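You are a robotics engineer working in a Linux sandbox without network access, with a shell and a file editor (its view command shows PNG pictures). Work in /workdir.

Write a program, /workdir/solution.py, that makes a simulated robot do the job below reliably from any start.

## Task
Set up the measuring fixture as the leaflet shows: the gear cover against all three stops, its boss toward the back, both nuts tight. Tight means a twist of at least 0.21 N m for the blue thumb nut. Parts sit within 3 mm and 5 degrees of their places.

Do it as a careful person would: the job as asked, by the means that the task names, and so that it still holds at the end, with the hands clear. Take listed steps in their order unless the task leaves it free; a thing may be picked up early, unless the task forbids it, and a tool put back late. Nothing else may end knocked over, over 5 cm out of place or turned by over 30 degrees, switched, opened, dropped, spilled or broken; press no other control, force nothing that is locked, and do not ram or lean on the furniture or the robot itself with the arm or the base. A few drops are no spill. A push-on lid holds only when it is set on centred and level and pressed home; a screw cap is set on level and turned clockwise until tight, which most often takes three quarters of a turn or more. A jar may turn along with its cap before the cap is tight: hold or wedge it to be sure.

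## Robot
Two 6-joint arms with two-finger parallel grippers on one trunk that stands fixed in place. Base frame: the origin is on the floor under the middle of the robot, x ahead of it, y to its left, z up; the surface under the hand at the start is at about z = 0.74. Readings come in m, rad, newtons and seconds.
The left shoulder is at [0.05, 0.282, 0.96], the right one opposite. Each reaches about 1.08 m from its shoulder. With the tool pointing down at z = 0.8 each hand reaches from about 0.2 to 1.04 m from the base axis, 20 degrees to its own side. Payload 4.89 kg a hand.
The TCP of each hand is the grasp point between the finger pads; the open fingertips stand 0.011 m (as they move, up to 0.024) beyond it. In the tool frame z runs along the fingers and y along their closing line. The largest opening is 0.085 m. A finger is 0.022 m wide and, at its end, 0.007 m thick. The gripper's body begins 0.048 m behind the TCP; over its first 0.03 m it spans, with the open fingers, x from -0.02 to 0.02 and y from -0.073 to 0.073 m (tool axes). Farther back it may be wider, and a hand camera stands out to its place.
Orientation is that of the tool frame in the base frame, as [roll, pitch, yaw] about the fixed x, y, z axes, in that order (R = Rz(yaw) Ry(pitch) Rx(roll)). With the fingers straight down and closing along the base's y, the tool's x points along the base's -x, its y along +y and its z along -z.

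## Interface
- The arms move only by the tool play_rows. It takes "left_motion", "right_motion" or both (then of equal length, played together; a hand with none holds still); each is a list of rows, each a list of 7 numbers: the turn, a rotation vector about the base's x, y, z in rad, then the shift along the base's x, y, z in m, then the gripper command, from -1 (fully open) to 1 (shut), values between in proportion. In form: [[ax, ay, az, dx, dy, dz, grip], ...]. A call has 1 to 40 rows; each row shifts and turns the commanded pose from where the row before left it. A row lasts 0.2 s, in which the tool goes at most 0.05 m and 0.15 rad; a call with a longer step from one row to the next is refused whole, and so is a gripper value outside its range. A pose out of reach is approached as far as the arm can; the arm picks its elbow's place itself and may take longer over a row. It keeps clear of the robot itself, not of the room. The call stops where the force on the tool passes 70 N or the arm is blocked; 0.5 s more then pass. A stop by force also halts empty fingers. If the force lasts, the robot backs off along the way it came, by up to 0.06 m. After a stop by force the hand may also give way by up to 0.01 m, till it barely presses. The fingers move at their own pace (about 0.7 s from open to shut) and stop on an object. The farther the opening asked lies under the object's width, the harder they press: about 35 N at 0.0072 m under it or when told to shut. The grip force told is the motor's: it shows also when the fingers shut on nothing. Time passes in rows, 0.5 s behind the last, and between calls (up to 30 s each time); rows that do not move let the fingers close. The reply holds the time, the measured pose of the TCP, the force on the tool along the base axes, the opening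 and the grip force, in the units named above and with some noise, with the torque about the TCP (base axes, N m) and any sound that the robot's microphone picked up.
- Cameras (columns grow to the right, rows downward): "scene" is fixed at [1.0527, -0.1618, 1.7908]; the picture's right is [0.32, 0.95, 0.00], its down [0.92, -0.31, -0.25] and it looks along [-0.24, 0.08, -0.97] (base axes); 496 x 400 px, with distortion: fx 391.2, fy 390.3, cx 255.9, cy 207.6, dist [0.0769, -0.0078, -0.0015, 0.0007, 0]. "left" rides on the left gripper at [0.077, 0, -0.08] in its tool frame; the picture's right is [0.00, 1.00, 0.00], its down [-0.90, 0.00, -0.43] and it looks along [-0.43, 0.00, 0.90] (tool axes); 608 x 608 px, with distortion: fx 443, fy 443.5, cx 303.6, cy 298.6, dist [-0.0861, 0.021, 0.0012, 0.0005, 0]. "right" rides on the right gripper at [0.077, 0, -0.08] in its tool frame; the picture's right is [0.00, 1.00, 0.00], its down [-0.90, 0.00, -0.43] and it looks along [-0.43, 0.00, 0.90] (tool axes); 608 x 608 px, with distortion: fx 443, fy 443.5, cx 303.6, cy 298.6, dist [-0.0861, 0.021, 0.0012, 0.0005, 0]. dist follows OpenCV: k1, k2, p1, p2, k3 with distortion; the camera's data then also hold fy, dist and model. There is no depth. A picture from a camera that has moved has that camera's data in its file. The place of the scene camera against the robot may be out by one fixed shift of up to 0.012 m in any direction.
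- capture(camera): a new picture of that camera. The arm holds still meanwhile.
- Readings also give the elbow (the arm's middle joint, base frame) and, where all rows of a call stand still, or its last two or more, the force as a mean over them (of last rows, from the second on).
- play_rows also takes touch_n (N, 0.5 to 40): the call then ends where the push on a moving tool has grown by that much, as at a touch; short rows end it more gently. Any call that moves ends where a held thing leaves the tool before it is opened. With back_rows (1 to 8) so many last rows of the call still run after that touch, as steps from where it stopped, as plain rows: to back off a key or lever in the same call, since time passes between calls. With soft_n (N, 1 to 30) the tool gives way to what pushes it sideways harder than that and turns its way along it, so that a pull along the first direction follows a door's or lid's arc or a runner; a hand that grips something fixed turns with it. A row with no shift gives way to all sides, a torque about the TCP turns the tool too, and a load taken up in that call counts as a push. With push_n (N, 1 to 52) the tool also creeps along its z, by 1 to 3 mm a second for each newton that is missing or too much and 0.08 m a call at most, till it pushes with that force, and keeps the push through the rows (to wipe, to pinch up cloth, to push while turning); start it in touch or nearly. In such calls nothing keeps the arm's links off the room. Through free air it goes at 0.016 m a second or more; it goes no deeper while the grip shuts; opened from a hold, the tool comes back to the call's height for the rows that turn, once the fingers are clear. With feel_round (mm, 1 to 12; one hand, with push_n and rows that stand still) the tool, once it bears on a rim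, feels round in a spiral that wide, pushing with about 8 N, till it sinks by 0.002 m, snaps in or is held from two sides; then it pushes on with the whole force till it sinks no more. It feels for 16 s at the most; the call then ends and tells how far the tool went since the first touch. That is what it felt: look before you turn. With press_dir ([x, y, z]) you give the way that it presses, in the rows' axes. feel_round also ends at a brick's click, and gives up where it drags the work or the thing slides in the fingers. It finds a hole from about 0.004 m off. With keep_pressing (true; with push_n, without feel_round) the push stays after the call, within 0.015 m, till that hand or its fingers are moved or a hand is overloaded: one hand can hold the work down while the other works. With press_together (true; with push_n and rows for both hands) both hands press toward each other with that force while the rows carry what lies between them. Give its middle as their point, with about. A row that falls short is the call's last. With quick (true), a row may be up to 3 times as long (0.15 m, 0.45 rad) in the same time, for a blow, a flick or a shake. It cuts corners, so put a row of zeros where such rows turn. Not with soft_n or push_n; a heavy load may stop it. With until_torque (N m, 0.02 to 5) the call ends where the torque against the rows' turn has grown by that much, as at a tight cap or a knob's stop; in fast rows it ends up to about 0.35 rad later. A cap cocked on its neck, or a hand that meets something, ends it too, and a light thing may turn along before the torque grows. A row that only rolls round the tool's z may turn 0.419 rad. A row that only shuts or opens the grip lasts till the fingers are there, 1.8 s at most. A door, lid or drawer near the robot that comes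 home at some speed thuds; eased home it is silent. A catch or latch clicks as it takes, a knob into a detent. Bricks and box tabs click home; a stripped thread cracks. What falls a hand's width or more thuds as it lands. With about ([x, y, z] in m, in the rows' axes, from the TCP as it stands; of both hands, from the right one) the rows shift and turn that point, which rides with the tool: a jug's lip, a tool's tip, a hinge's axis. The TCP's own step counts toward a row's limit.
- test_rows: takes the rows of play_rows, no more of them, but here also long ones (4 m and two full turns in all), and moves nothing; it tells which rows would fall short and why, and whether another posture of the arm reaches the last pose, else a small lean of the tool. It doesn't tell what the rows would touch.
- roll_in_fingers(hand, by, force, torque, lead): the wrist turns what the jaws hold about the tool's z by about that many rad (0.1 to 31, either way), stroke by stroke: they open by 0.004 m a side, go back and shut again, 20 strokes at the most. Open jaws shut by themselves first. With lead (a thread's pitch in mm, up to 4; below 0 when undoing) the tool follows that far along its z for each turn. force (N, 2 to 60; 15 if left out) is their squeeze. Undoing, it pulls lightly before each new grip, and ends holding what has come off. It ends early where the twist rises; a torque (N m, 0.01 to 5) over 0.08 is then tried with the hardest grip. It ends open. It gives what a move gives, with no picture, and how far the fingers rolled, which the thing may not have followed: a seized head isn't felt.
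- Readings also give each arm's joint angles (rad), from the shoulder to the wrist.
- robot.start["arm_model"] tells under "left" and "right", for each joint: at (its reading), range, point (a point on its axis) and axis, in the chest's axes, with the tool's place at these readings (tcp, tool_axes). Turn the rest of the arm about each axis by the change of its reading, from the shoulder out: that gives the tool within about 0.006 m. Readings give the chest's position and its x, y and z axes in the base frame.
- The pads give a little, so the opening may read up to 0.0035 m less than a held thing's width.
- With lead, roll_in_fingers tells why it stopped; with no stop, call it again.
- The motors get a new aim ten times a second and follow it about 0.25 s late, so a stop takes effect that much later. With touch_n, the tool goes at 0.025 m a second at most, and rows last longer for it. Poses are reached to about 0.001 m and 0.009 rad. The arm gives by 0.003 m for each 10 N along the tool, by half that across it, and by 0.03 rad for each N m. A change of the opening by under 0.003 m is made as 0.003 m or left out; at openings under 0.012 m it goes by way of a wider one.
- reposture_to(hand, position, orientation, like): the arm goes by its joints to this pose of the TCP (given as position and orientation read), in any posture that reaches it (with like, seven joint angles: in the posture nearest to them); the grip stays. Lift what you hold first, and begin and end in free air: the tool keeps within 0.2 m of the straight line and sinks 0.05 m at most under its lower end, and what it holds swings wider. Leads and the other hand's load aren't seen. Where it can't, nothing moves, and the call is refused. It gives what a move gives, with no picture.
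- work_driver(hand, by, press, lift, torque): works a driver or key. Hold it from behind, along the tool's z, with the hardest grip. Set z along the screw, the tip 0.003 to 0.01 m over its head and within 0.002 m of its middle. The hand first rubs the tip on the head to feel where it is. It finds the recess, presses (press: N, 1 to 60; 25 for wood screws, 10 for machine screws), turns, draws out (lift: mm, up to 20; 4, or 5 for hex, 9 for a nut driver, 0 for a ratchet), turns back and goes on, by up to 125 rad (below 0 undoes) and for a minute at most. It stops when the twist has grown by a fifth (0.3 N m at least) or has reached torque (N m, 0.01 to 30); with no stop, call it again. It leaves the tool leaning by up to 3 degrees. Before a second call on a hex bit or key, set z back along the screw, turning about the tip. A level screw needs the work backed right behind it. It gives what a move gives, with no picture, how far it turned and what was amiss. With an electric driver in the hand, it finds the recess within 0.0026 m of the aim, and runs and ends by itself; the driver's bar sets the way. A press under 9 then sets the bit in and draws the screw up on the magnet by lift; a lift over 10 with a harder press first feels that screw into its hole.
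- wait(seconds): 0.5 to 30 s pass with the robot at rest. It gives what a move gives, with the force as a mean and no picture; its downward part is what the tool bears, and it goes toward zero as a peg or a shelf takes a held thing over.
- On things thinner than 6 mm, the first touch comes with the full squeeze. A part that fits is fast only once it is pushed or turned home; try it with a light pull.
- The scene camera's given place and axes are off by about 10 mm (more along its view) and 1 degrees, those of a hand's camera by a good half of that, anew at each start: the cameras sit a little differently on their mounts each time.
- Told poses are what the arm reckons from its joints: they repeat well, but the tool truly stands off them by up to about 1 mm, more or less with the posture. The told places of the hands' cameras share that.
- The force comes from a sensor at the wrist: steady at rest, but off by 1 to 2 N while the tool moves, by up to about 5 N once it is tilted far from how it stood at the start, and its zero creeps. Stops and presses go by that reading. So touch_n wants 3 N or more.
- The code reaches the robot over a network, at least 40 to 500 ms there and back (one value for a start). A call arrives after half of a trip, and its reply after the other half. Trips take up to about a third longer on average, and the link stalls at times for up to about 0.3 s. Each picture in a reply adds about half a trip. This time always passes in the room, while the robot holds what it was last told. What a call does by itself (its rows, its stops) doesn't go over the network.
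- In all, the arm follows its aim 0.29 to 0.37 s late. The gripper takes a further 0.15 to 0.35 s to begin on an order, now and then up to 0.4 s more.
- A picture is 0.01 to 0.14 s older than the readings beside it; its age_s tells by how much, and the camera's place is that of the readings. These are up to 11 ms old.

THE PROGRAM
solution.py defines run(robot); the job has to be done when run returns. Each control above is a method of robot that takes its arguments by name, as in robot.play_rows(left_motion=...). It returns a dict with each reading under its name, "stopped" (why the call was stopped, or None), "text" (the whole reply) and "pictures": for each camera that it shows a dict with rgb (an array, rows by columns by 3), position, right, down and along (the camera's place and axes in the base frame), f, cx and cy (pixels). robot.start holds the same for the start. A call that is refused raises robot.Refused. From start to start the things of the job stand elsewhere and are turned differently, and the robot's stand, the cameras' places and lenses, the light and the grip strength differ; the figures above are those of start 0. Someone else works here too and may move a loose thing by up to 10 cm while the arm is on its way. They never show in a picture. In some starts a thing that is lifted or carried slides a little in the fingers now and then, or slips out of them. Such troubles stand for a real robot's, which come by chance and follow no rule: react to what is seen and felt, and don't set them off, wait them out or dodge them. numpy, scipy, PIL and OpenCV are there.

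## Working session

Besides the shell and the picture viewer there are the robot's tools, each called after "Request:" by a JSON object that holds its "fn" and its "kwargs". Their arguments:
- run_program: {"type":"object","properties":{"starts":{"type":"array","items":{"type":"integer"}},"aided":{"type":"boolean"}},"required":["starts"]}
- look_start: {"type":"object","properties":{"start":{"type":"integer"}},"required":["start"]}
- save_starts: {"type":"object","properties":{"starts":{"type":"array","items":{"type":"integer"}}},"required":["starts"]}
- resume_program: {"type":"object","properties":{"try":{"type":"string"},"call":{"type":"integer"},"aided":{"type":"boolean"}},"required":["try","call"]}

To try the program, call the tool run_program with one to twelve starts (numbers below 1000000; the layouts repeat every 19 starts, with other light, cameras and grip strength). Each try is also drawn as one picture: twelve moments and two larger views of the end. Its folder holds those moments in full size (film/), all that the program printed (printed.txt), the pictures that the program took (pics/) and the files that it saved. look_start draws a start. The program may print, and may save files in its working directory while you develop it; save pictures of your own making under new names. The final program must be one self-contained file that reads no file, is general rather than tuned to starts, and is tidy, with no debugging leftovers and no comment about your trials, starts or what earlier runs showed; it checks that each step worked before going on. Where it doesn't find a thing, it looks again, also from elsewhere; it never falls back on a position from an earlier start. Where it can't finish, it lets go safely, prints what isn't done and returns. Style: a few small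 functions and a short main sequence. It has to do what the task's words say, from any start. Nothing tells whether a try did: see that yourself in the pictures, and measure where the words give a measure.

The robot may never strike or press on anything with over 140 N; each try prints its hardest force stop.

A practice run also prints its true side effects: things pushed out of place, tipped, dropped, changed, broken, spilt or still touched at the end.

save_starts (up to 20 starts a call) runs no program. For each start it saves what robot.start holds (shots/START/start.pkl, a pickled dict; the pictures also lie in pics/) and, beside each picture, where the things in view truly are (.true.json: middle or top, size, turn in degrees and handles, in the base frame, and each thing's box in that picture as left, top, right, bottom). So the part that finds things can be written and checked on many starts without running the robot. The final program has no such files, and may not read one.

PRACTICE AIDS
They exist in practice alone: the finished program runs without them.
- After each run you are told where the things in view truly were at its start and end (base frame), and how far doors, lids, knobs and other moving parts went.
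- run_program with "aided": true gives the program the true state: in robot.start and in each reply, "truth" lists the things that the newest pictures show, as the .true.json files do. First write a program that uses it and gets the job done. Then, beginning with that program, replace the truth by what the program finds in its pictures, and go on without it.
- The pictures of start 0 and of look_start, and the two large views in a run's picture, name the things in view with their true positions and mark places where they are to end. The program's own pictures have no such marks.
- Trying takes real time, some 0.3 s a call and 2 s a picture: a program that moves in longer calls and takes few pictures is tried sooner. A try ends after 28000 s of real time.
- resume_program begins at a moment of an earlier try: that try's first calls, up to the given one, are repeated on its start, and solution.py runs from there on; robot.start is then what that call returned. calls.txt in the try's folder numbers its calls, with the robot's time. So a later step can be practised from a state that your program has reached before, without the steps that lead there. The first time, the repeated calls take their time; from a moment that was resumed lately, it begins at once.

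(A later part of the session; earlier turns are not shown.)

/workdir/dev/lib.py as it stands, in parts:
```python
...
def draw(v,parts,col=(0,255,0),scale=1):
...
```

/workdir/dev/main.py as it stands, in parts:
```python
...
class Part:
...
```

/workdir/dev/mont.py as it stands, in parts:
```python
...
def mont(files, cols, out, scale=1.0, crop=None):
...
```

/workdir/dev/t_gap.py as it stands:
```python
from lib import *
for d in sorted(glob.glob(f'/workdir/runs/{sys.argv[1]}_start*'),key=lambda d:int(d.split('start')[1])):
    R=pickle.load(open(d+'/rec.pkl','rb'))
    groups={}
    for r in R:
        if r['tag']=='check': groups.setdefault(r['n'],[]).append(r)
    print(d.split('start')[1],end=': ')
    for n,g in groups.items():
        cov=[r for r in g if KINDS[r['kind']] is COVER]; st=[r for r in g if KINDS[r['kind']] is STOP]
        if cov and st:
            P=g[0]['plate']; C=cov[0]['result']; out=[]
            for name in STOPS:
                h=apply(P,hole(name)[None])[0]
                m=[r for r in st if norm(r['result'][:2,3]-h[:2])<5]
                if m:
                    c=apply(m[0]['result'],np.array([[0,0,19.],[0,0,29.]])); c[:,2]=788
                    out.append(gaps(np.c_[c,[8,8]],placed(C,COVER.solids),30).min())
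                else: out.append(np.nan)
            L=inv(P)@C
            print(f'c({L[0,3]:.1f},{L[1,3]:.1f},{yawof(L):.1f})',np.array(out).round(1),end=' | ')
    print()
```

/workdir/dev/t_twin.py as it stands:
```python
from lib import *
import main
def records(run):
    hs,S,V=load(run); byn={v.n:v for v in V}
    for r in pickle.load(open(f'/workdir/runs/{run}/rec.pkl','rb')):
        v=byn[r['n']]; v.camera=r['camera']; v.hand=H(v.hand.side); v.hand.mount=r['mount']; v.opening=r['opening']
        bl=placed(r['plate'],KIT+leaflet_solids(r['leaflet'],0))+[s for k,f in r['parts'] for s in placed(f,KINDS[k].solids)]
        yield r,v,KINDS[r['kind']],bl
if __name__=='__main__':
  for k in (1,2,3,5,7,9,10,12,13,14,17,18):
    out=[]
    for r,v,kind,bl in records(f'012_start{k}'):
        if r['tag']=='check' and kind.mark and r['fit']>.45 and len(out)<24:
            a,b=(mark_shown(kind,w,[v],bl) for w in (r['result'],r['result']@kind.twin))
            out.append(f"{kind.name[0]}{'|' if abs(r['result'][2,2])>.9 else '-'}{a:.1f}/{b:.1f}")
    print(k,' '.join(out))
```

Request:
{"fn": "run_program", "kwargs": {"starts": [29,32,48,49,51,22,23,24,25,34,35,37], "aided": false}}

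```text
start 29: the program ran to its end; ended at 725 s after 297 calls; force stops 0; side effects: none; picture: runs/015_start29/film.png
truly, at the start (base frame, m): short rest peg middle [0.643, -0.243, 0.763], turned -152.0 degrees; short rest peg middle [0.603, -0.098, 0.755], turned -56.0 degrees; short rest peg middle [0.695, -0.264, 0.755], turned 14.0 degrees; tall stop peg middle [0.776, -0.244, 0.769], turned 132.0 degrees; tall stop peg middle [0.791, -0.152, 0.769], turned 81.0 degrees; tall stop peg middle [0.688, 0.089, 0.769], turned 104.0 degrees; gear cover middle [0.692, 0.351, 0.762], turned 52.0 degrees; strap clamp middle [0.867, -0.194, 0.756], turned -79.0 degrees; strap clamp middle [0.925, -0.104, 0.756], turned -120.0 degrees; blue thumb nut middle [0.855, 0.3, 0.756], turned 90.0 degrees; blue thumb nut middle [0.783, 0.429, 0.756], turned -104.0 degrees; fixture leaflet middle [0.515, 0.18, 0.873], turned 90.0 degrees; grid plate middle [0.785, 0.11, 0.786], turned 90.0 degrees; fixture kit board middle [0.785, 0.11, 0.759], turned 90.0 degrees
truly, at the end (base frame, m): short rest peg middle [0.8, 0.08, 0.767], turned -169.0 degrees; short rest peg middle [0.8, 0.14, 0.767], turned -82.0 degrees; tall stop peg middle [0.739, 0.08, 0.773], turned 132.0 degrees; tall stop peg middle [0.74, 0.14, 0.773], turned 81.0 degrees; tall stop peg middle [0.77, 0.049, 0.773], turned 117.0 degrees; gear cover middle [0.779, 0.105, 0.796], turned 90.0 degrees; strap clamp middle [0.8, 0.048, 0.784], turned 90.0 degrees; strap clamp middle [0.8, 0.171, 0.784], turned -89.0 degrees; blue thumb nut middle [0.8, 0.05, 0.812], turned 12.0 degrees; blue thumb nut middle [0.8, 0.17, 0.812], turned -152.0 degrees

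start 32: the program ran to its end; ended at 579 s after 280 calls; force stops 0; side effects: none; picture: runs/015_start32/film.png
truly, at the start (base frame, m): short rest peg middle [0.797, -0.243, 0.763], turned -141.0 degrees; short rest peg middle [0.674, 0.023, 0.763], turned -90.0 degrees; short rest peg middle [0.722, -0.244, 0.763], turned 7.0 degrees; tall stop peg middle [0.808, -0.209, 0.769], turned 114.0 degrees; tall stop peg middle [0.73, -0.316, 0.769], turned 57.0 degrees; tall stop peg middle [0.605, -0.209, 0.761], turned -147.0 degrees; gear cover middle [0.75, 0.234, 0.762], turned 58.0 degrees; strap clamp middle [0.963, -0.26, 0.753], turned -3.0 degrees; strap clamp middle [0.961, -0.341, 0.748], turned 52.0 degrees; blue thumb nut middle [0.855, 0.2, 0.756], turned 90.0 degrees; blue thumb nut middle [0.855, 0.28, 0.756], turned 90.0 degrees; fixture leaflet middle [0.515, 0.08, 0.873], turned 90.0 degrees; grid plate middle [0.785, 0.01, 0.786], turned 90.0 degrees; fixture kit board middle [0.785, 0.01, 0.759], turned 90.0 degrees
truly, at the end (base frame, m): tall stop peg middle [0.74, -0.02, 0.773], turned 117.0 degrees; tall stop peg middle [0.74, 0.04, 0.773], turned 54.0 degrees; tall stop peg middle [0.77, -0.051, 0.773], turned -153.0 degrees; gear cover middle [0.78, 0.005, 0.796], turned 90.0 degrees; strap clamp middle [0.8, 0.072, 0.784], turned -90.0 degrees; strap clamp middle [0.8, -0.052, 0.784], turned 89.0 degrees; blue thumb nut middle [0.8, -0.05, 0.812], turned 51.0 degrees; blue thumb nut middle [0.8, 0.07, 0.812], turned 61.0 degrees

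start 48: the program ran to its end; ended at 587 s after 284 calls; force stops 0; side effects: none; picture: runs/015_start48/film.png
truly, at the start (base frame, m): short rest peg middle [0.643, -0.243, 0.763], turned -152.0 degrees; short rest peg middle [0.603, -0.098, 0.755], turned -56.0 degrees; short rest peg middle [0.695, -0.264, 0.755], turned 14.0 degrees; tall stop peg middle [0.776, -0.244, 0.769], turned 132.0 degrees; tall stop peg middle [0.791, -0.152, 0.769], turned 81.0 degrees; tall stop peg middle [0.688, 0.089, 0.769], turned 104.0 degrees; gear cover middle [0.692, 0.351, 0.762], turned 52.0 degrees; strap clamp middle [0.867, -0.194, 0.756], turned -79.0 degrees; strap clamp middle [0.925, -0.104, 0.756], turned -120.0 degrees; blue thumb nut middle [0.855, 0.3, 0.756], turned 90.0 degrees; blue thumb nut middle [0.783, 0.429, 0.756], turned -104.0 degrees; fixture leaflet middle [0.515, 0.18, 0.873], turned 90.0 degrees; grid plate middle [0.785, 0.11, 0.786], turned 90.0 degrees; fixture kit board middle [0.785, 0.11, 0.759], turned 90.0 degrees
truly, at the end (base frame, m): tall stop peg middle [0.74, 0.14, 0.773], turned 135.0 degrees; tall stop peg middle [0.74, 0.08, 0.773], turned 81.0 degrees; tall stop peg middle [0.77, 0.049, 0.773], turned 117.0 degrees; gear cover middle [0.779, 0.105, 0.796], turned 89.0 degrees; strap clamp middle [0.801, 0.048, 0.784], turned 90.0 degrees; strap clamp middle [0.8, 0.172, 0.784], turned -90.0 degrees; blue thumb nut middle [0.8, 0.17, 0.812], turned 48.0 degrees; blue thumb nut middle [0.8, 0.05, 0.812], turned -148.0 degrees

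start 49: the program ran to its end; ended at 575 s after 279 calls; force stops 0; side effects: none; picture: runs/015_start49/film.png
truly, at the start (base frame, m): short rest peg middle [0.825, -0.203, 0.763], turned 153.0 degrees; short rest peg middle [0.616, -0.073, 0.755], turned 72.0 degrees; short rest peg middle [0.816, -0.159, 0.763], turned 35.0 degrees; tall stop peg middle [0.823, -0.036, 0.769], turned -111.0 degrees; tall stop peg middle [0.683, -0.221, 0.769], turned -49.0 degrees; tall stop peg middle [0.636, 0.007, 0.769], turned 100.0 degrees; gear cover middle [0.711, 0.387, 0.762], turned 144.0 degrees; strap clamp middle [0.925, -0.241, 0.753], turned -126.0 degrees; strap clamp middle [0.912, -0.044, 0.756], turned 139.0 degrees; blue thumb nut middle [0.855, 0.3, 0.756], turned 90.0 degrees; blue thumb nut middle [0.855, 0.38, 0.756], turned 90.0 degrees; fixture leaflet middle [0.515, 0.18, 0.873], turned 90.0 degrees; fixture kit board middle [0.785, 0.11, 0.759], turned 90.0 degrees; grid plate middle [0.785, 0.11, 0.786], turned 90.0 degrees
truly, at the end (base frame, m): tall stop peg middle [0.74, 0.14, 0.773], turned -114.0 degrees; tall stop peg middle [0.74, 0.08, 0.773], turned -45.0 degrees; tall stop peg middle [0.77, 0.049, 0.773], turned 135.0 degrees; gear cover middle [0.78, 0.105, 0.796], turned 90.0 degrees; strap clamp middle [0.8, 0.049, 0.784], turned 90.0 degrees; strap clamp middle [0.801, 0.172, 0.784], turned -90.0 degrees; blue thumb nut middle [0.8, 0.05, 0.812], turned 50.0 degrees; blue thumb nut middle [0.8, 0.17, 0.812], turned 56.0 degrees

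start 51: the program ran to its end; ended at 649 s after 313 calls; force stops 0; side effects: none; picture: runs/015_start51/film.png
truly, at the start (base frame, m): short rest peg middle [0.797, -0.243, 0.763], turned -141.0 degrees; short rest peg middle [0.674, 0.023, 0.763], turned -90.0 degrees; short rest peg middle [0.722, -0.244, 0.763], turned 7.0 degrees; tall stop peg middle [0.808, -0.209, 0.769], turned 114.0 degrees; tall stop peg middle [0.73, -0.316, 0.769], turned 57.0 degrees; tall stop peg middle [0.605, -0.209, 0.761], turned -147.0 degrees; gear cover middle [0.75, 0.234, 0.762], turned 58.0 degrees; strap clamp middle [0.963, -0.26, 0.753], turned -3.0 degrees; strap clamp middle [0.961, -0.341, 0.748], turned 52.0 degrees; blue thumb nut middle [0.855, 0.2, 0.756], turned 90.0 degrees; blue thumb nut middle [0.855, 0.28, 0.756], turned 90.0 degrees; fixture leaflet middle [0.515, 0.08, 0.873], turned 90.0 degrees; grid plate middle [0.785, 0.01, 0.786], turned 90.0 degrees; fixture kit board middle [0.785, 0.01, 0.759], turned 90.0 degrees
truly, at the end (base frame, m): tall stop peg middle [0.74, 0.04, 0.773], turned 117.0 degrees; tall stop peg middle [0.77, -0.05, 0.773], turned 63.0 degrees; tall stop peg middle [0.74, -0.02, 0.773], turned -143.0 degrees; gear cover middle [0.78, 0.005, 0.796], turned 90.0 degrees; strap clamp middle [0.8, 0.072, 0.784], turned -90.0 degrees; strap clamp middle [0.801, -0.051, 0.784], turned 90.0 degrees; blue thumb nut middle [0.8, -0.05, 0.812], turned 48.0 degrees; blue thumb nut middle [0.8, 0.07, 0.812], turned -64.0 degrees

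start 22: the program ran to its end; ended at 678 s after 297 calls; force stops 0; side effects: none; picture: runs/015_start22/film.png
truly, at the start (base frame, m): short rest peg middle [0.666, -0.277, 0.756], turned 140.0 degrees; short rest peg middle [0.74, 0.202, 0.763], turned -29.0 degrees; short rest peg middle [0.661, -0.181, 0.763], turned 102.0 degrees; tall stop peg middle [0.749, -0.298, 0.769], turned -26.0 degrees; tall stop peg middle [0.68, -0.314, 0.761], turned 166.0 degrees; tall stop peg middle [0.69, 0.064, 0.769], turned 69.0 degrees; gear cover middle [0.686, 0.376, 0.762], turned -135.0 degrees; strap clamp middle [0.845, -0.1, 0.768], turned 15.0 degrees; strap clamp middle [0.974, -0.153, 0.751], turned -92.0 degrees; blue thumb nut middle [0.855, 0.25, 0.756], turned 90.0 degrees; blue thumb nut middle [0.855, 0.33, 0.756], turned 90.0 degrees; fixture leaflet middle [0.515, 0.13, 0.873], turned 90.0 degrees; grid plate middle [0.785, 0.06, 0.786], turned 90.0 degrees; fixture kit board middle [0.785, 0.06, 0.759], turned 90.0 degrees
truly, at the end (base frame, m): tall stop peg middle [0.74, 0.091, 0.773], turned -28.0 degrees; tall stop peg middle [0.77, 0.0, 0.773], turned 170.0 degrees; tall stop peg middle [0.739, 0.031, 0.773], turned 63.0 degrees; gear cover middle [0.779, 0.055, 0.796], turned 89.0 degrees; strap clamp middle [0.8, -0.002, 0.784], turned 90.0 degrees; strap clamp middle [0.8, 0.123, 0.784], turned -90.0 degrees; blue thumb nut middle [0.8, 0.0, 0.812], turned 54.0 degrees; blue thumb nut middle [0.8, 0.12, 0.812], turned 48.0 degrees

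start 23: the program ran to its end; ended at 640 s after 318 calls; force stops 0; side effects: none; picture: runs/015_start23/film.png
truly, at the start (base frame, m): short rest peg middle [0.631, -0.297, 0.763], turned 10.0 degrees; short rest peg middle [0.682, 0.055, 0.763], turned 164.0 degrees; short rest peg middle [0.705, -0.322, 0.763], turned -105.0 degrees; tall stop peg middle [0.611, -0.331, 0.761], turned -135.0 degrees; tall stop peg middle [0.734, -0.248, 0.769], turned 56.0 degrees; tall stop peg middle [0.658, 0.005, 0.769], turned 11.0 degrees; gear cover middle [0.744, 0.284, 0.762], turned -47.0 degrees; strap clamp middle [0.853, -0.196, 0.768], turned -41.0 degrees; strap clamp middle [0.954, -0.316, 0.753], turned -7.0 degrees; blue thumb nut middle [0.855, 0.2, 0.756], turned 90.0 degrees; blue thumb nut middle [0.855, 0.28, 0.756], turned 90.0 degrees; fixture leaflet middle [0.515, 0.08, 0.873], turned 90.0 degrees; grid plate middle [0.785, 0.01, 0.786], turned 90.0 degrees; fixture kit board middle [0.785, 0.01, 0.759], turned 90.0 degrees
truly, at the end (base frame, m): tall stop peg middle [0.739, -0.02, 0.773], turned -135.0 degrees; tall stop peg middle [0.74, 0.04, 0.773], turned 63.0 degrees; tall stop peg middle [0.77, -0.05, 0.773], turned -9.0 degrees; gear cover middle [0.779, 0.005, 0.796], turned 90.0 degrees; strap clamp middle [0.8, -0.051, 0.784], turned 90.0 degrees; strap clamp middle [0.8, 0.072, 0.784], turned -90.0 degrees; blue thumb nut middle [0.8, -0.05, 0.812], turned 54.0 degrees; blue thumb nut middle [0.8, 0.07, 0.812], turned 53.0 degrees

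start 24: the program ran to its end; ended at 654 s after 315 calls; force stops 0; side effects: none; picture: runs/015_start24/film.png
truly, at the start (base frame, m): short rest peg middle [0.712, -0.365, 0.763], turned -149.0 degrees; short rest peg middle [0.593, -0.219, 0.748], turned -90.0 degrees; short rest peg middle [0.805, -0.33, 0.763], turned 115.0 degrees; tall stop peg middle [0.766, -0.431, 0.748], turned -1.0 degrees; tall stop peg middle [0.639, -0.338, 0.769], turned -25.0 degrees; tall stop peg middle [0.739, -0.188, 0.756], turned -71.0 degrees; gear cover middle [0.744, 0.262, 0.762], turned -180.0 degrees; strap clamp middle [0.89, -0.373, 0.756], turned 54.0 degrees; strap clamp middle [0.927, -0.197, 0.753], turned 11.0 degrees; blue thumb nut middle [0.855, 0.15, 0.756], turned 90.0 degrees; blue thumb nut middle [0.855, 0.23, 0.756], turned 90.0 degrees; fixture leaflet middle [0.515, 0.03, 0.873], turned 90.0 degrees; grid plate middle [0.785, -0.04, 0.786], turned 90.0 degrees
truly, at the end (base frame, m): short rest peg middle [0.8, -0.01, 0.767], turned -159.0 degrees; short rest peg middle [0.8, -0.07, 0.767], turned 32.0 degrees; tall stop peg middle [0.74, -0.07, 0.773], turned 81.0 degrees; tall stop peg middle [0.77, -0.101, 0.773], turned -27.0 degrees; tall stop peg middle [0.74, -0.01, 0.773], turned 56.0 degrees; gear cover middle [0.78, -0.045, 0.796], turned 90.0 degrees; strap clamp middle [0.801, -0.101, 0.784], turned 90.0 degrees; strap clamp middle [0.8, 0.021, 0.784], turned -90.0 degrees; blue thumb nut middle [0.8, 0.02, 0.812], turned 57.0 degrees; blue thumb nut middle [0.8, -0.1, 0.812], turned 50.0 degrees

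start 25: the program ran to its end; ended at 823 s after 343 calls; force stops 0; side effects: none; picture: runs/015_start25/film.png
truly, at the start (base frame, m): short rest peg middle [0.629, -0.268, 0.763], turned -159.0 degrees; short rest peg middle [0.668, -0.071, 0.763], turned 51.0 degrees; short rest peg middle [0.825, -0.299, 0.763], turned 87.0 degrees; tall stop peg middle [0.659, -0.307, 0.769], turned 126.0 degrees; tall stop peg middle [0.612, -0.317, 0.761], turned 111.0 degrees; tall stop peg middle [0.777, -0.125, 0.769], turned -45.0 degrees; gear cover middle [0.758, 0.246, 0.762], turned -101.0 degrees; strap clamp middle [0.902, -0.143, 0.768], turned -159.0 degrees; strap clamp middle [0.95, -0.332, 0.753], turned 8.0 degrees; blue thumb nut middle [0.855, 0.2, 0.756], turned 90.0 degrees; blue thumb nut middle [0.78, 0.363, 0.756], turned -38.0 degrees; fixture leaflet middle [0.515, 0.08, 0.873], turned 90.0 degrees; grid plate middle [0.785, 0.01, 0.786], turned 90.0 degrees; fixture kit board middle [0.785, 0.01, 0.759], turned 90.0 degrees
truly, at the end (base frame, m): tall stop peg middle [0.77, -0.05, 0.773], turned 134.0 degrees; tall stop peg middle [0.74, -0.02, 0.773], turned 116.0 degrees; tall stop peg middle [0.74, 0.04, 0.773], turned -39.0 degrees; gear cover middle [0.78, 0.005, 0.796], turned 89.0 degrees; strap clamp middle [0.8, -0.051, 0.784], turned 90.0 degrees; strap clamp middle [0.8, 0.072, 0.784], turned -90.0 degrees; blue thumb nut middle [0.8, -0.05, 0.812], turned 16.0 degrees; blue thumb nut middle [0.8, 0.07, 0.812], turned -79.0 degrees

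start 34: the program ran to its end; ended at 689 s after 304 calls; force stops 0; side effects: none; picture: runs/015_start34/film.png
truly, at the start (base frame, m): short rest peg middle [0.731, -0.288, 0.763], turned -143.0 degrees; short rest peg middle [0.664, -0.005, 0.763], turned -11.0 degrees; short rest peg middle [0.765, -0.225, 0.765], turned 90.0 degrees; tall stop peg middle [0.824, -0.295, 0.769], turned -89.0 degrees; tall stop peg middle [0.799, -0.225, 0.769], turned 108.0 degrees; tall stop peg middle [0.732, -0.161, 0.769], turned -147.0 degrees; gear cover middle [0.7, 0.3, 0.762], turned -76.0 degrees; strap clamp middle [0.961, -0.145, 0.751], turned 111.0 degrees; strap clamp middle [0.905, -0.272, 0.756], turned -92.0 degrees; blue thumb nut middle [0.855, 0.2, 0.756], turned 90.0 degrees; blue thumb nut middle [0.781, 0.283, 0.756], turned -50.0 degrees; fixture leaflet middle [0.515, 0.08, 0.873], turned 90.0 degrees; grid plate middle [0.785, 0.01, 0.786], turned 90.0 degrees; fixture kit board middle [0.785, 0.01, 0.759], turned 90.0 degrees
truly, at the end (base frame, m): short rest peg middle [0.8, 0.041, 0.767], turned -61.0 degrees; short rest peg middle [0.8, -0.019, 0.767], turned 58.0 degrees; tall stop peg middle [0.77, -0.05, 0.773], turned -82.0 degrees; tall stop peg middle [0.74, 0.041, 0.773], turned 115.0 degrees; tall stop peg middle [0.74, -0.019, 0.773], turned -153.0 degrees; gear cover middle [0.78, 0.005, 0.796], turned 89.0 degrees; strap clamp middle [0.8, 0.073, 0.784], turned -90.0 degrees; strap clamp middle [0.8, -0.051, 0.784], turned 90.0 degrees; blue thumb nut middle [0.8, -0.049, 0.812], turned 57.0 degrees; blue thumb nut middle [0.8, 0.071, 0.812], turned -100.0 degrees

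start 35: the program ran to its end; ended at 737 s after 357 calls; force stops 0; side effects: none; picture: runs/015_start35/film.png
truly, at the start (base frame, m): short rest peg middle [0.814, -0.192, 0.763], turned 92.0 degrees; short rest peg middle [0.67, 0.129, 0.763], turned -72.0 degrees; short rest peg middle [0.805, -0.303, 0.763], turned 11.0 degrees; tall stop peg middle [0.796, -0.356, 0.761], turned 107.0 degrees; tall stop peg middle [0.729, -0.276, 0.769], turned 9.0 degrees; tall stop peg middle [0.651, -0.158, 0.756], turned 89.0 degrees; gear cover middle [0.719, 0.28, 0.762], turned 157.0 degrees; strap clamp middle [0.91, -0.257, 0.766], turned 173.0 degrees; strap clamp middle [0.931, -0.178, 0.756], turned 116.0 degrees; blue thumb nut middle [0.855, 0.2, 0.756], turned 90.0 degrees; blue thumb nut middle [0.779, 0.36, 0.756], turned 163.0 degrees; fixture leaflet middle [0.515, 0.08, 0.873], turned 90.0 degrees; grid plate middle [0.785, 0.01, 0.786], turned 90.0 degrees; fixture kit board middle [0.785, 0.01, 0.759], turned 90.0 degrees
truly, at the end (base frame, m): short rest peg middle [0.8, 0.04, 0.767], turned -41.0 degrees; tall stop peg middle [0.77, -0.05, 0.773], turned 117.0 degrees; tall stop peg middle [0.74, -0.019, 0.773], turned 19.0 degrees; tall stop peg middle [0.74, 0.041, 0.773], turned -24.0 degrees; gear cover middle [0.779, 0.005, 0.796], turned 89.0 degrees; strap clamp middle [0.8, 0.073, 0.784], turned -90.0 degrees; strap clamp middle [0.801, -0.051, 0.784], turned 90.0 degrees; blue thumb nut middle [0.8, 0.07, 0.812], turned 48.0 degrees; blue thumb nut middle [0.8, -0.049, 0.812], turned 76.0 degrees

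start 37: the program ran to its end; ended at 627 s after 276 calls; force stops 0; side effects: none; picture: runs/015_start37/film.png
truly, at the start (base frame, m): short rest peg middle [0.819, -0.311, 0.763], turned -17.0 degrees; short rest peg middle [0.665, -0.204, 0.763], turned -40.0 degrees; short rest peg middle [0.824, -0.237, 0.763], turned -11.0 degrees; tall stop peg middle [0.646, -0.263, 0.769], turned 134.0 degrees; tall stop peg middle [0.728, -0.361, 0.761], turned 69.0 degrees; tall stop peg middle [0.674, -0.08, 0.769], turned 153.0 degrees; gear cover middle [0.745, 0.309, 0.762], turned 72.0 degrees; strap clamp middle [0.935, -0.235, 0.756], turned 96.0 degrees; strap clamp middle [0.893, -0.391, 0.748], turned -62.0 degrees; blue thumb nut middle [0.855, 0.2, 0.756], turned 90.0 degrees; blue thumb nut middle [0.855, 0.28, 0.756], turned 90.0 degrees; fixture leaflet middle [0.513, 0.097, 0.873], turned 90.0 degrees; grid plate middle [0.785, 0.01, 0.786], turned 90.0 degrees; fixture kit board middle [0.785, 0.01, 0.759], turned 90.0 degrees
truly, at the end (base frame, m): tall stop peg middle [0.74, 0.04, 0.773], turned 135.0 degrees; tall stop peg middle [0.74, -0.02, 0.773], turned 66.0 degrees; tall stop peg middle [0.77, -0.051, 0.773], turned 135.0 degrees; gear cover middle [0.779, 0.005, 0.796], turned 90.0 degrees; strap clamp middle [0.801, 0.072, 0.784], turned -90.0 degrees; strap clamp middle [0.8, -0.051, 0.784], turned 90.0 degrees; blue thumb nut middle [0.8, -0.05, 0.812], turned 58.0 degrees; blue thumb nut middle [0.8, 0.07, 0.812], turned 48.0 degrees
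```

```bash
cd /workdir/dev && python3 t_sum.py 015; python3 t_gap.py 015; grep -h "^PLAN\|^felt\|after feeling\|^lowered" ../runs/015_start*/trace.txt | grep -B2 -A1 "^felt" | cut -c1-150 | head -70; cat ../runs/015_start*/printed.txt | head
```

```text
22 gaps [-1.11 -0.94 -0.28] push 3 felt 4 tw ['0.40/10/g40', '0.35/8/g40'] tilt 
23 gaps [-1.01 -0.89 -0.38] push 3 felt 0 tw ['0.29/23/g22', '0.29/23/g23'] tilt 
24 gaps [-1.28 -0.66 -0.24] push 3 felt 1 tw ['0.37/8/g34', '0.33/13/g34'] tilt 
25 gaps [-0.7  -0.81 -0.06] push 3 felt 1 tw ['0.32/16/g27', '0.33/13/g27'] tilt 
      MISHAP a thumb nut is not where it was
29 gaps [-0.94 -0.98 -0.46] push 3 felt 1 tw ['0.33/15/g31', '0.35/11/g31'] tilt 
      MISHAP slip
32 gaps [-1.28 -0.44 -0.19] push 3 felt 2 tw ['0.36/8/g40', '0.39/3/g41'] tilt 
34 gaps [-1.05 -0.87 -0.11] push 3 felt 4 tw ['0.33/13/g29', '0.37/7/g29'] tilt 
35 gaps [-1.19 -0.92 -0.28] push 3 felt 1 tw ['0.38/7/g37', '0.39/6/g36'] tilt 
      MISHAP slip
      MISHAP the strap clamp can't be put down as it is held
      MISHAP the strap clamp can't be put down as it is held
      MISHAP a thumb nut is not where it was
37 gaps [-1.24 -0.77 -0.49] push 3 felt 0 tw ['0.38/10/g37', '0.35/8/g37'] tilt 
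48 gaps [-1.16 -0.94 -0.4 ] push 3 felt 3 tw ['0.37/12/g40', '0.36/8/g41'] tilt 
49 gaps [-1.11 -0.46 -0.15] push 3 felt 1 tw ['0.34/10/g33', '0.37/9/g33'] tilt 
51 gaps [-1.07 -0.69 -0.24] push 3 felt 3 tw ['0.35/19/g34', '0.35/13/g34'] tilt 
      MISHAP a gear cover is not where it was
22: c(-6.2,-6.0,89.9) [-0.1 -0.1 -0. ] | c(-6.0,-5.7,89.5) [-0.  -0.  -0.1] | c(-5.7,-5.2,89.4) [-0.1 -0.2 -0.1] | 
23: c(-6.1,-6.0,89.9) [ 0.1 -0.   0. ] | c(-6.0,-5.6,89.7) [-0.  0. -0.] | c(-5.8,-5.1,89.5) [-0.  -0.2 -0.2] | 
24: c(-5.8,-5.9,90.0) [ 0.  -0.1  0. ] | c(-5.7,-5.6,89.7) [-0.2 -0.   0.1] | c(-5.6,-5.3,89.6) [-0.1 -0.2 -0.1] | 
25: c(-6.0,-5.9,89.7) [-0.  -0.1  0. ] | c(-5.8,-5.2,89.2) [-0.2 -0.2 -0. ] | c(-5.5,-4.8,89.3) [-0.5 -0.3  0.1] | 
29: c(-6.2,-5.9,90.1) [-0.1 -0.1 -0.1] | c(-6.1,-5.4,89.7) [ 0.1 -0.  -0. ] | c(-5.8,-5.0,89.5) [-0.1 -0.2 -0.2] | 
32: c(-5.7,-5.8,90.1) [-0.  -0.1  0.1] | c(-5.6,-5.5,89.8) [-0.1 -0.1  0.1] | c(-5.4,-5.3,89.8) [-0.  -0.2 -0. ] | 
34: c(-6.1,-6.0,89.7) [ 0.1 -0.   0.1] | c(-5.9,-5.6,89.3) [-0.5  0.   0. ] | c(-5.6,-5.2,89.3) [-0.  -0.2  0. ] | 
35: c(-6.0,-6.0,89.8) [-0.1 -0.1 -0. ] | c(-6.0,-5.5,89.4) [ 0.1 -0.1 -0.1] | c(-5.7,-5.3,89.4) [-0.  -0.1 -0.1] | 
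37: c(-6.1,-6.0,90.1) [-0.  -0.1  0. ] | c(-6.1,-5.7,89.8) [-0.1  0.   0.1] | c(-5.7,-5.3,89.7) [-0.2 -0.1 -0.1] | 
48: c(-6.2,-6.0,89.9) [-0.1 -0.1 -0.1] | c(-6.0,-5.6,89.6) [-0.3 -0.  -0.1] | c(-5.8,-5.2,89.5) [-0.1 -0.1 -0.1] | 
49: c(-5.5,-5.8,90.0) [-0.  -0.2 -0.1] | c(-5.4,-5.5,89.8) [-0.2 -0.2 -0. ] | c(-5.4,-5.2,89.7) [-0.  -0.3  0.1] | 
51: c(-6.0,-6.0,90.0) [ 0.  0. -0.] | c(-5.9,-5.6,89.7) [-0.2  0.1  0. ] | c(-5.6,-5.1,89.6) [-0.  -0.1 -0.1] | 
PLAN rest peg right 11.9 16 24 [ 0.52  0.63 -0.57] [-15.   0.   0.]
lowered 9.2
felt [-0.55 -0.25  1.36]
after feeling 1.0 [ 1.97 -2.52 -1.09] [ 0.11 -0.13  0.99]
--
PLAN strap clamp right 6.7 22 36 [ 0.5  -0.5  -0.71] [15.01 60.    0.  ]
lowered 10.0
felt [-1.52  1.25 -0.41]
after feeling -0.4 [-0.77 -0.68 -0.42] [0.01 0.01 1.  ]
PLAN thumb nut left 3.7 28 42 [ 0.17 -0.   -0.98] [15.01 60.   47.5 ]
lowered 12.0
felt [-0.15 -0.29  0.4 ]
after feeling 0.6 [-0.12 -0.05  0.62] [-0.01 -0.    1.  ]
PLAN thumb nut left 3.7 28 42 [ 0.17 -0.01 -0.98] [ 14.99 -60.    47.5 ]
lowered 12.6
felt [ 1.14 -1.44  0.15]
after feeling 0.1 [0.29 0.13 0.13] [-0.01  0.    1.  ]
--
PLAN rest peg left 9.1 16 30 [ 0.01  0.82 -0.57] [-15.  -0.   0.]
lowered 10.5
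felt [-2.13  0.16 -0.93]
after feeling -1.0 [ 1.39 -1.59 -2.05] [ 0.01 -0.01  1.  ]
--
PLAN thumb nut left 9.3 28 42 [ 0.04  0.76 -0.64] [ 15.02 -59.99  47.5 ]
lowered 12.6
felt [-0.84 -1.14 -0.04]
after feeling 0.1 [-0.55 -1.57  0.18] [-0.01  0.01  1.  ]
--
PLAN thumb nut left 4.3 28 42 [ 0.5   0.04 -0.87] [ 15.08 -59.98  47.5 ]
lowered 12.8
felt [1.68 1.01 0.04]
after feeling -0.2 [2.15 0.86 0.11] [-0.01 -0.    1.  ]
PLAN rest peg right 3.0 16 30 [-0. -0. -1.] [ 15.02 -29.99   0.  ]
lowered 10.0
felt [-0.69 -1.07  0.54]
after feeling 0.4 [-0.33 -0.58  0.41] [-0.01 -0.01  1.  ]
--
PLAN strap clamp left 4.6 22 36 [ 0.    0.03 -1.  ] [14.96 60.01  0.  ]
lowered 10.3
felt [-1.07 -0.32  0.16]
after feeling 0.1 [ 0.73 -0.84  0.48] [-0.01  0.    1.  ]
--
PLAN rest peg right 4.6 16 30 [ 0.33  0.07 -0.94] [-15.    -0.02   0.  ]
lowered 11.6
felt [-1.85 -1.26  0.42]
after feeling 0.7 [-1.24 -0.69  0.87] [-0.01 -0.01  1.  ]
--
PLAN strap clamp right 5.7 22 36 [ 0.01 -0.02 -1.  ] [ 15.07 -59.98   0.  ]
lowered 10.6
felt [-0.22  0.85  0.54]
after feeling 0.5 [0.76 0.22 0.47] [0. 0. 1.]
--
PLAN strap clamp right 7.7 22 36 [-0.26 -0.02 -0.97] [14.93 60.02  0.  ]
lowered 9.8
felt [ 0.06  1.77 -0.33]
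after feeling 0.4 [-1.12  0.02  0.47] [-0.01 -0.    1.  ]
--
PLAN thumb nut left 3.7 28 42 [ 0.17 -0.04 -0.98] [ 15.07 -59.98  47.5 ]
lowered 12.4
felt [ 1.61 -0.5   0.14]
after feeling 0.1 [ 1.35 -0.97  0.12] [-0.01  0.    1.  ]
--
PLAN stop peg right 2.9 16 30 [-0. -0. -1.] [-44.98 -30.04   0.  ]
lowered 9.8
felt [-2.38 -1.34  0.65]
after feeling 0.8 [-0.82 -0.54  0.54] [-0.02 -0.02  1.  ]
--
PLAN rest peg right 3.1 16 30 [ 0.14  0.11 -0.98] [-15.    -0.01   0.  ]
lowered 9.7
felt [-0.82 -1.25  0.42]
```

View /workdir/runs/015_start25/film.png

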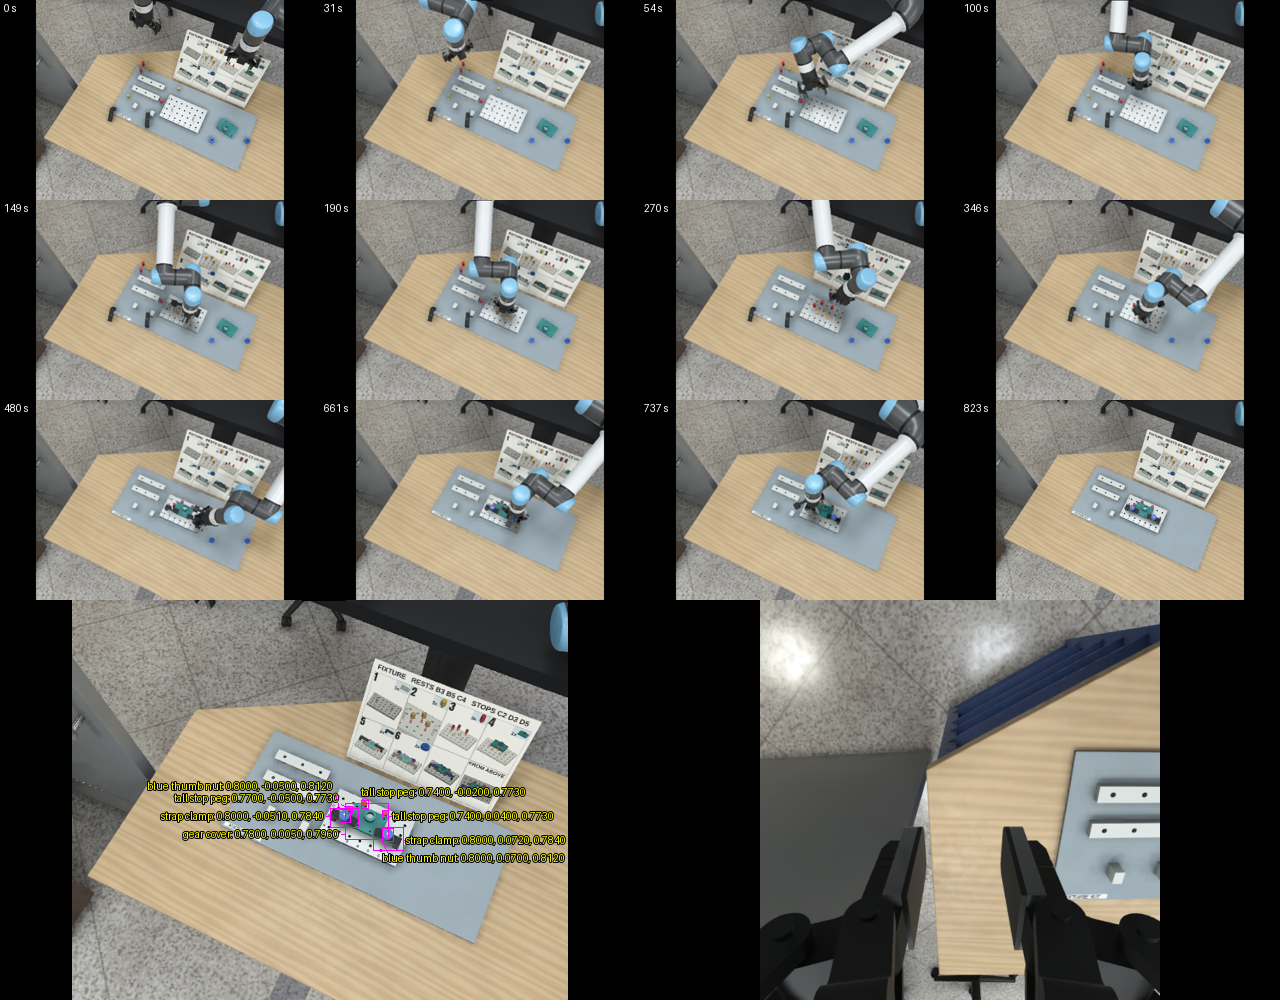

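```bash
cd /workdir && grep -v "^#" runs/015_start35/trace.txt | cut -c1-160 | awk '/PLAN strap/{f=1} f' | head -60; echo; grep -v "^#" runs/015_start29/trace.txt | cut -c1-160 | grep -B4 -A8 MISHAP;  echo; grep -v "^#" runs/015_start51/trace.txt | cut -c1-160 | grep -B4 -A6 MISHAP; echo;  grep -v "^#" runs/015_start25/trace.txt | cut -c1-160 | grep -B4 -A6 MISHAP
```

```text
PLAN strap clamp right 7.4 22 36 [-0.    0.03 -1.  ] [ 15.05 -59.99   0.  ]
check strap clamp 0.86 1 [-1.62  0.77 -0.08] [-0.1  -0.03  0.13]
held strap clamp [ 0.15 -0.35  1.05] [ 0.    3.51 -0.  ]
lowered 1.0
check strap clamp 0.93 1 [ 0.38  0.47 -0.05] [ 0.02  0.08 -0.07]
PLAN strap clamp right 6.0 22 36 [ 0. -0. -1.] [14.95 60.01  0.  ]
check strap clamp 0.9 1 [-1.6   0.08 -0.14] [-0.08  0.01  0.06]
held strap clamp [ 1.15 -0.5   4.1 ] [-0.   -3.65  0.  ]
MISHAP the strap clamp can't be put down as it is held
found strap clamp [ 123.22 -266.78    2.86] [-0.  0.  1.] 0.88 2 -1.1
PLAN strap clamp right 6.5 22 36 [ 0. -0. -1.] [14.95 60.01  0.  ]
check strap clamp 0.94 1 [-0.88 -0.34 -0.07] [-0.08 -0.11 -0.41]
held strap clamp [ 0.5 -0.4  1. ] [-0.   -4.51 -0.  ]
MISHAP the strap clamp can't be put down as it is held
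found strap clamp [ 122.64 -267.53    4.71] [0. 0. 1.] 0.93 2 0.7
PLAN strap clamp right 8.5 22 36 [ 0.26 -0.03 -0.97] [14.95 60.01  0.  ]
check strap clamp 0.96 1 [-0.19 -0.05 -0.19] [-0.01  0.25  0.03]
held strap clamp [ 0.85 -0.25  0.15] [ 0.   -0.36 -0.  ]
lowered 0.4
check strap clamp 0.94 1 [ 0.24  0.41 -0.17] [-0.29 -0.02  0.09]
PLAN thumb nut left 3.7 28 42 [ 0.17 -0.04 -0.98] [14.95 60.01 47.5 ]
check thumb nut 0.87 1 [ 0.82 -0.99  0.09] [-0.01 -0.   -0.24]
held thumb nut [ 0.35 -0.42  0.08] [ 0.    0.03 -0.  ]
lowered 0.4
check thumb nut 0.89 1 [ 0.18 -0.01  0.04] [-0.    0.   -0.15]
PLAN thumb nut left 25.1 28 42 [ 0.67 -0.23 -0.71] [-110.2   231.41   -2.4 ]
check thumb nut 0.59 1 [ 0.09 -0.34  0.06] [ 0.02 -0.02  0.02]
held thumb nut [-0.42 -0.14 10.85] [ 0.08 14.94 -0.58]
held thumb nut [ 0.08 -0.14  0.04] [ 0.    0.01 -0.02]
lowered -0.7
check thumb nut 0.07 1 [-0.04 -0.82  0.  ] [-0.01  0.    0.04]
MISHAP a thumb nut is not where it was
found thumb nut [-111.85  251.47   -7.04] [-0.  0.  1.] 0.93 2 0.5
PLAN thumb nut right 4.1 28 42 [-0.06  0.34 -0.94] [ 15.05 -59.99  47.5 ]
check thumb nut 0.79 1 [-1.24  0.29 -0.01] [-0. -0.  0.]
held thumb nut [ 0.34 -0.14  0.06] [-0.   -0.01 -0.  ]
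lowered 0.9
check thumb nut 0.92 1 [-0.09 -0.06  0.01] [-0.    0.01  0.17]
check thumb nut 0.84 2 [-0.25  0.22 -0.02] [ 0.18 -0.12  0.01]
check thumb nut 0.79 2 [-0.06  0.39  0.51] [-0.09 -0.15 -0.07]
check strap clamp 0.87 2 [ 0.34 -0.06 -0.02] [ 0.27 -0.37  0.15]
check strap clamp 0.89 2 [0.25 0.05 0.05] [-0.14 -0.55 -0.08]
check gear cover 0.93 2 [ 0.02  0.43 -0.  ] [-0.12 -0.09 -0.34]
check stop peg 0.88 2 [0.12 0.28 0.08] [-0.17 -0.65 -0.02]
check stop peg 0.96 2 [0.18 0.07 0.  ] [-0.26  0.45 -0.14]
check stop peg 0.9 1 [-0.47  0.57  0.06] [0.74 0.21 0.03]
gaps [-1.46 -1.19 -0.61]
stroke right 5.94 [-0. -0. -1.]
check thumb nut 0.9 1 [ 0.   -0.19  0.01] [-0.02 -0.   -0.  ]
seated after 6 26 54
twists -0.0 37.0 [0.18 0.04 0.19 0.26 0.27 0.32 0.38]
stroke right 5.94 [-0. -0. -1.]
check thumb nut 0.92 1 [ 0.29 -0.29  0.01] [ 0.   -0.   -0.09]
seated after 6 26 54
twists -0.01 36.4 [0.16 0.16 0.22 0.3  0.33 0.39]
check thumb nut 0.9 2 [-0.08 -0.01  0.17] [ 0.12 -0.01  0.46]
check thumb nut 0.83 2 [0.15 0.17 0.31] [-0.06  0.1  -0.26]
check strap clamp 0.96 2 [ 0.11  0.28 -0.24] [ 0.03 -0.06 -0.13]
check strap clamp 0.95 2 [ 0.16 -0.47 -0.25] [-0.01  0.02  0.18]
check gear cover 0.92 2 [ 0.28  0.27 -0.12] [ 0.14  0.09 -0.06]

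lowered 0.2
check thumb nut 0.89 1 [0.09 0.23 0.04] [ 0.02 -0.    0.03]
PLAN thumb nut left 3.7 28 42 [ 0.17  0.   -0.98] [ 15.08 -59.98  47.5 ]
check thumb nut 0.83 1 [1.19 0.82 0.08] [ 0.01 -0.01  0.19]
MISHAP stopped in row 5 (left hand): the held thing left the tool; the commanded pose is now the measured one
found thumb nut [ 71.15 190.14  -7.68] [0. 0. 1.] 0.93 2 -0.2
PLAN thumb nut left 4.3 28 42 [ 0.5   0.04 -0.87] [ 15.08 -59.98  47.5 ]
check thumb nut 0.81 1 [1.54 0.61 0.13] [ 0.02 -0.04  0.03]
held thumb nut [-0.33  0.23  0.04] [-0.    0.14  0.01]
lowered 12.8
felt [1.68 1.01 0.04]
held thumb nut [-0.36 -0.    0.  ] [0.   0.06 0.  ]
after feeling -0.2 [2.15 0.86 0.11] [-0.01 -0.    1.  ]

check rest peg 0.97 2 [-0.06  0.09  0.09] [ 0.21 -0.07  0.23]
check rest peg 0.99 2 [0.1  0.1  0.07] [ 0.25 -0.1   0.04]
PLAN gear cover left 3.8 32 46 [ 0.23  0.12 -0.97] [-3.  -2.5 18. ]
check gear cover 0.0 1 [0. 0. 0.] [0. 0. 0.]
MISHAP a gear cover is not where it was
found gear cover [-84.7  265.    -2.24] [-0.  0.  1.] 0.88 2 -0.3
PLAN gear cover left 3.9 32 46 [-0.01 -0.26 -0.97] [-3.  -2.5 18. ]
check gear cover 0.96 1 [ 0.88 -0.99 -0.27] [-0.25 -0.03  0.13]
held gear cover [0.08 0.11 0.42] [-0.    0.25  0.16]
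lowered -0.3
check gear cover 0.94 1 [ 0.1   0.1  -0.18] [-0.1  -0.12  0.33]

held thumb nut [-0.13  0.07  9.91] [ 0.07 13.11 -0.49]
held thumb nut [0.05 0.22 0.01] [ 0.   -0.03 -0.02]
lowered -1.0
check thumb nut 0.07 1 [-1.71 -0.34 -0.01] [-0.    0.    0.19]
MISHAP a thumb nut is not where it was
found thumb nut [-118.    234.42   -0.92] [-0.05 -1.    0.  ] 0.96 2 1.5
PLAN thumb nut left 9.3 28 42 [ 0.04  0.76 -0.64] [ 15.02 -59.99  47.5 ]
check thumb nut 0.91 1 [0.07 0.76 0.04] [ 0.08 -0.01  0.  ]
held thumb nut [-0.28  0.33 -0.07] [-0.   -0.14  0.01]
lowered 12.6
felt [-0.84 -1.14 -0.04]
```

```bash
cd /workdir/dev && cat t_held.py | head -30; grep -n -B14 -A12 "10.85" ../runs/015_start35/trace.txt | cut -c1-210
```

```text
from t_twin import *
run=sys.argv[1]; lo,hi=int(sys.argv[2]),int(sys.argv[3]); tiles=[]
for r,v,kind,bl in records(run):
    if kind is CLAMP and lo<=r['n']<=hi and (len(sys.argv)<5 or r['tag']==sys.argv[4]):
        im=draw(v,[Part(kind,r['result'])])
        for name in STUDS:
            for z in (0,60):
                q=v.project(apply(r['plate'],(hole(name)+z*Z)[None]))[0]; cv2.circle(im,tuple(q.round().astype(int)),3,(0,0,255),-1)
        q=v.project(apply(r['result'],np.array([[0,0,40.]])))[0]; cv2.circle(im,tuple(q.round().astype(int)),3,(0,255,255),-1)
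        im=im[130:608,104:504].copy()
        cv2.putText(im,f"{r['n']} {r['tag']} {r['fit']:.2f}",(3,14),0,.5,(0,255,0),1); tiles.append(im)
mont(tiles[:10],5,'a.png',0.9)
344-lowered 0.4
345-#243 t=486.2 l 1  p [797.4  71.  841.4] F [0.7, -0.1, 0.1] [0.01, 0.13, 0.0] w 36.5  
346-#244 t=487.7 l 4  p [796.9  71.2 886. ] F [0.1, -0.3, 0.0] [0.03, 0.03, -0.02] w 36.5  
347-#245 capture left
348-check thumb nut 0.89 1 [ 0.18 -0.01  0.04] [-0.    0.   -0.15]
349-PLAN thumb nut left 25.1 28 42 [ 0.67 -0.23 -0.71] [-110.2   231.41   -2.4 ]
350-#246 t=491.3 l 1  p [796.9  71.2 886.1] F [0.2, -0.4, 0.0] [0.05, 0.06, -0.01] w 42.2  
351-#247 t=494.0 l 10  p [766.4 364.7 822.9] F [0.1, -0.8, 0.1] [0.07, 0.08, 0.08] w 42.2  
352-#248 capture left
353-check thumb nut 0.59 1 [ 0.09 -0.34  0.06] [ 0.02 -0.02  0.02]
354-#249 t=497.1 l 11 {'touch_n': 6} p [765.6 363.7 777.6] F [0.2, -0.1, 0.1] [0.0, 0.08, 0.01] w 42.2  
355-#250 t=498.4 l 1  p [765.6 363.7 777.7] F [0.4, -0.3, 0.4] [0.02, 0.07, 0.03] w 28.2  
356-#251 t=504.4 l 26  p [674.3 232.5 804.8] F [-0.5, 2.5, -1.9] [-0.13, -0.03, 0.0] w 28.2  
357-#252 capture left
358:held thumb nut [-0.42 -0.14 10.85] [ 0.08 14.94 -0.58]
359-#253 t=506.0 l 3  p [674.4 231.4 816.2] F [0.0, 1.8, -1.4] [-0.17, 0.01, 0.01] w 28.2  
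360-#254 capture left
361-held thumb nut [ 0.08 -0.14  0.04] [ 0.    0.01 -0.02]
362-#255 t=509.0 l 10 {'touch_n': 6} p [674.4 231.4 785. ] F [-0.3, 2.0, -0.8] [-0.25, -0.02, 0.03] w 28.2  
363-lowered -0.7
364-#256 t=510.4 l 1  p [674.4 231.5 785. ] F [-0.6, 2.0, -0.6] [-0.24, -0.05, 0.0] w 36.8  
365-#257 t=512.1 l 4  p [674.2 231.5 829.4] F [-0.1, 1.7, -1.4] [-0.14, 0.0, 0.01] w 36.8  
366-#258 capture left
367-check thumb nut 0.07 1 [-0.04 -0.82  0.  ] [-0.01  0.    0.04]
368-MISHAP a thumb nut is not where it was
369-#259 t=513.8 l 4  p [655.5 157.5 942.4] F [-0.6, 3.1, -1.4] [-0.23, -0.06, -0.1] w 36.8  
370-#260 t=515.4 l 1  p [655.6 157.6 942.3] F [-0.7, 3.2, -1.6] [-0.21, -0.07, -0.1] w 84.8  
```

```bash
cd /workdir/dev && cat t_twin.py | head -20; cat > t_rec.py <<'EOF'
from t_twin import *
tiles=[]
for spec in sys.argv[1:]:
    run,ns=spec.split(':'); ns=[int(n) for n in ns.split(',')]
    for r,v,kind,bl in records(run):
        if r['n'] in ns:
            im=draw(v,[Part(kind,r['result'])]); g=draw(v,[Part(kind,r['guess'])],(0,0,255))
            m=(g!=v.rgb[...,::-1].astype(np.uint8)).any(2); im[m]=g[m]
            im=im[200:560,154:454].copy(); cv2.putText(im,f"{run[-2:]} {r['n']} {r['tag']}",(3,14),0,.5,(0,255,0),1); tiles.append(im)
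mont(tiles,4,'a.png',1)
EOF
grep -B1 "thumb nut" ../runs/015_start25/trace.txt | grep -B6 -A6 "9.91" | cut -c1-120; python3 t_rec.py 015_start35:248,252,254,258
```

```text
from lib import *
import main
def records(run):
    hs,S,V=load(run); byn={v.n:v for v in V}
    for r in pickle.load(open(f'/workdir/runs/{run}/rec.pkl','rb')):
        v=byn[r['n']]; v.camera=r['camera']; v.hand=H(v.hand.side); v.hand.mount=r['mount']; v.opening=r['opening']
        bl=placed(r['plate'],KIT+leaflet_solids(r['leaflet'],0))+[s for k,f in r['parts'] for s in placed(f,KINDS[k].solids)]
        yield r,v,KINDS[r['kind']],bl
if __name__=='__main__':
  for k in (1,2,3,5,7,9,10,12,13,14,17,18):
    out=[]
    for r,v,kind,bl in records(f'012_start{k}'):
        if r['tag']=='check' and kind.mark and r['fit']>.45 and len(out)<24:
            a,b=(mark_shown(kind,w,[v],bl) for w in (r['result'],r['result']@kind.twin))
            out.append(f"{kind.name[0]}{'|' if abs(r['result'][2,2])>.9 else '-'}{a:.1f}/{b:.1f}")
    print(k,' '.join(out))
PLAN thumb nut left 25.3 28 42 [ 0.58 -0.41 -0.71] [-120.08  231.46   -2.4 ]
--
#215 capture left
check thumb nut 0.58 1 [-0.59 -0.25  0.04] [ 0.   -0.02  0.02]
--
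#219 capture left
held thumb nut [-0.13  0.07  9.91] [ 0.07 13.11 -0.49]
--
#221 capture left
held thumb nut [0.05 0.22 0.01] [ 0.   -0.03 -0.02]
--
#225 capture left
check thumb nut 0.07 1 [-1.71 -0.34 -0.01] [-0.    0.    0.19]
```

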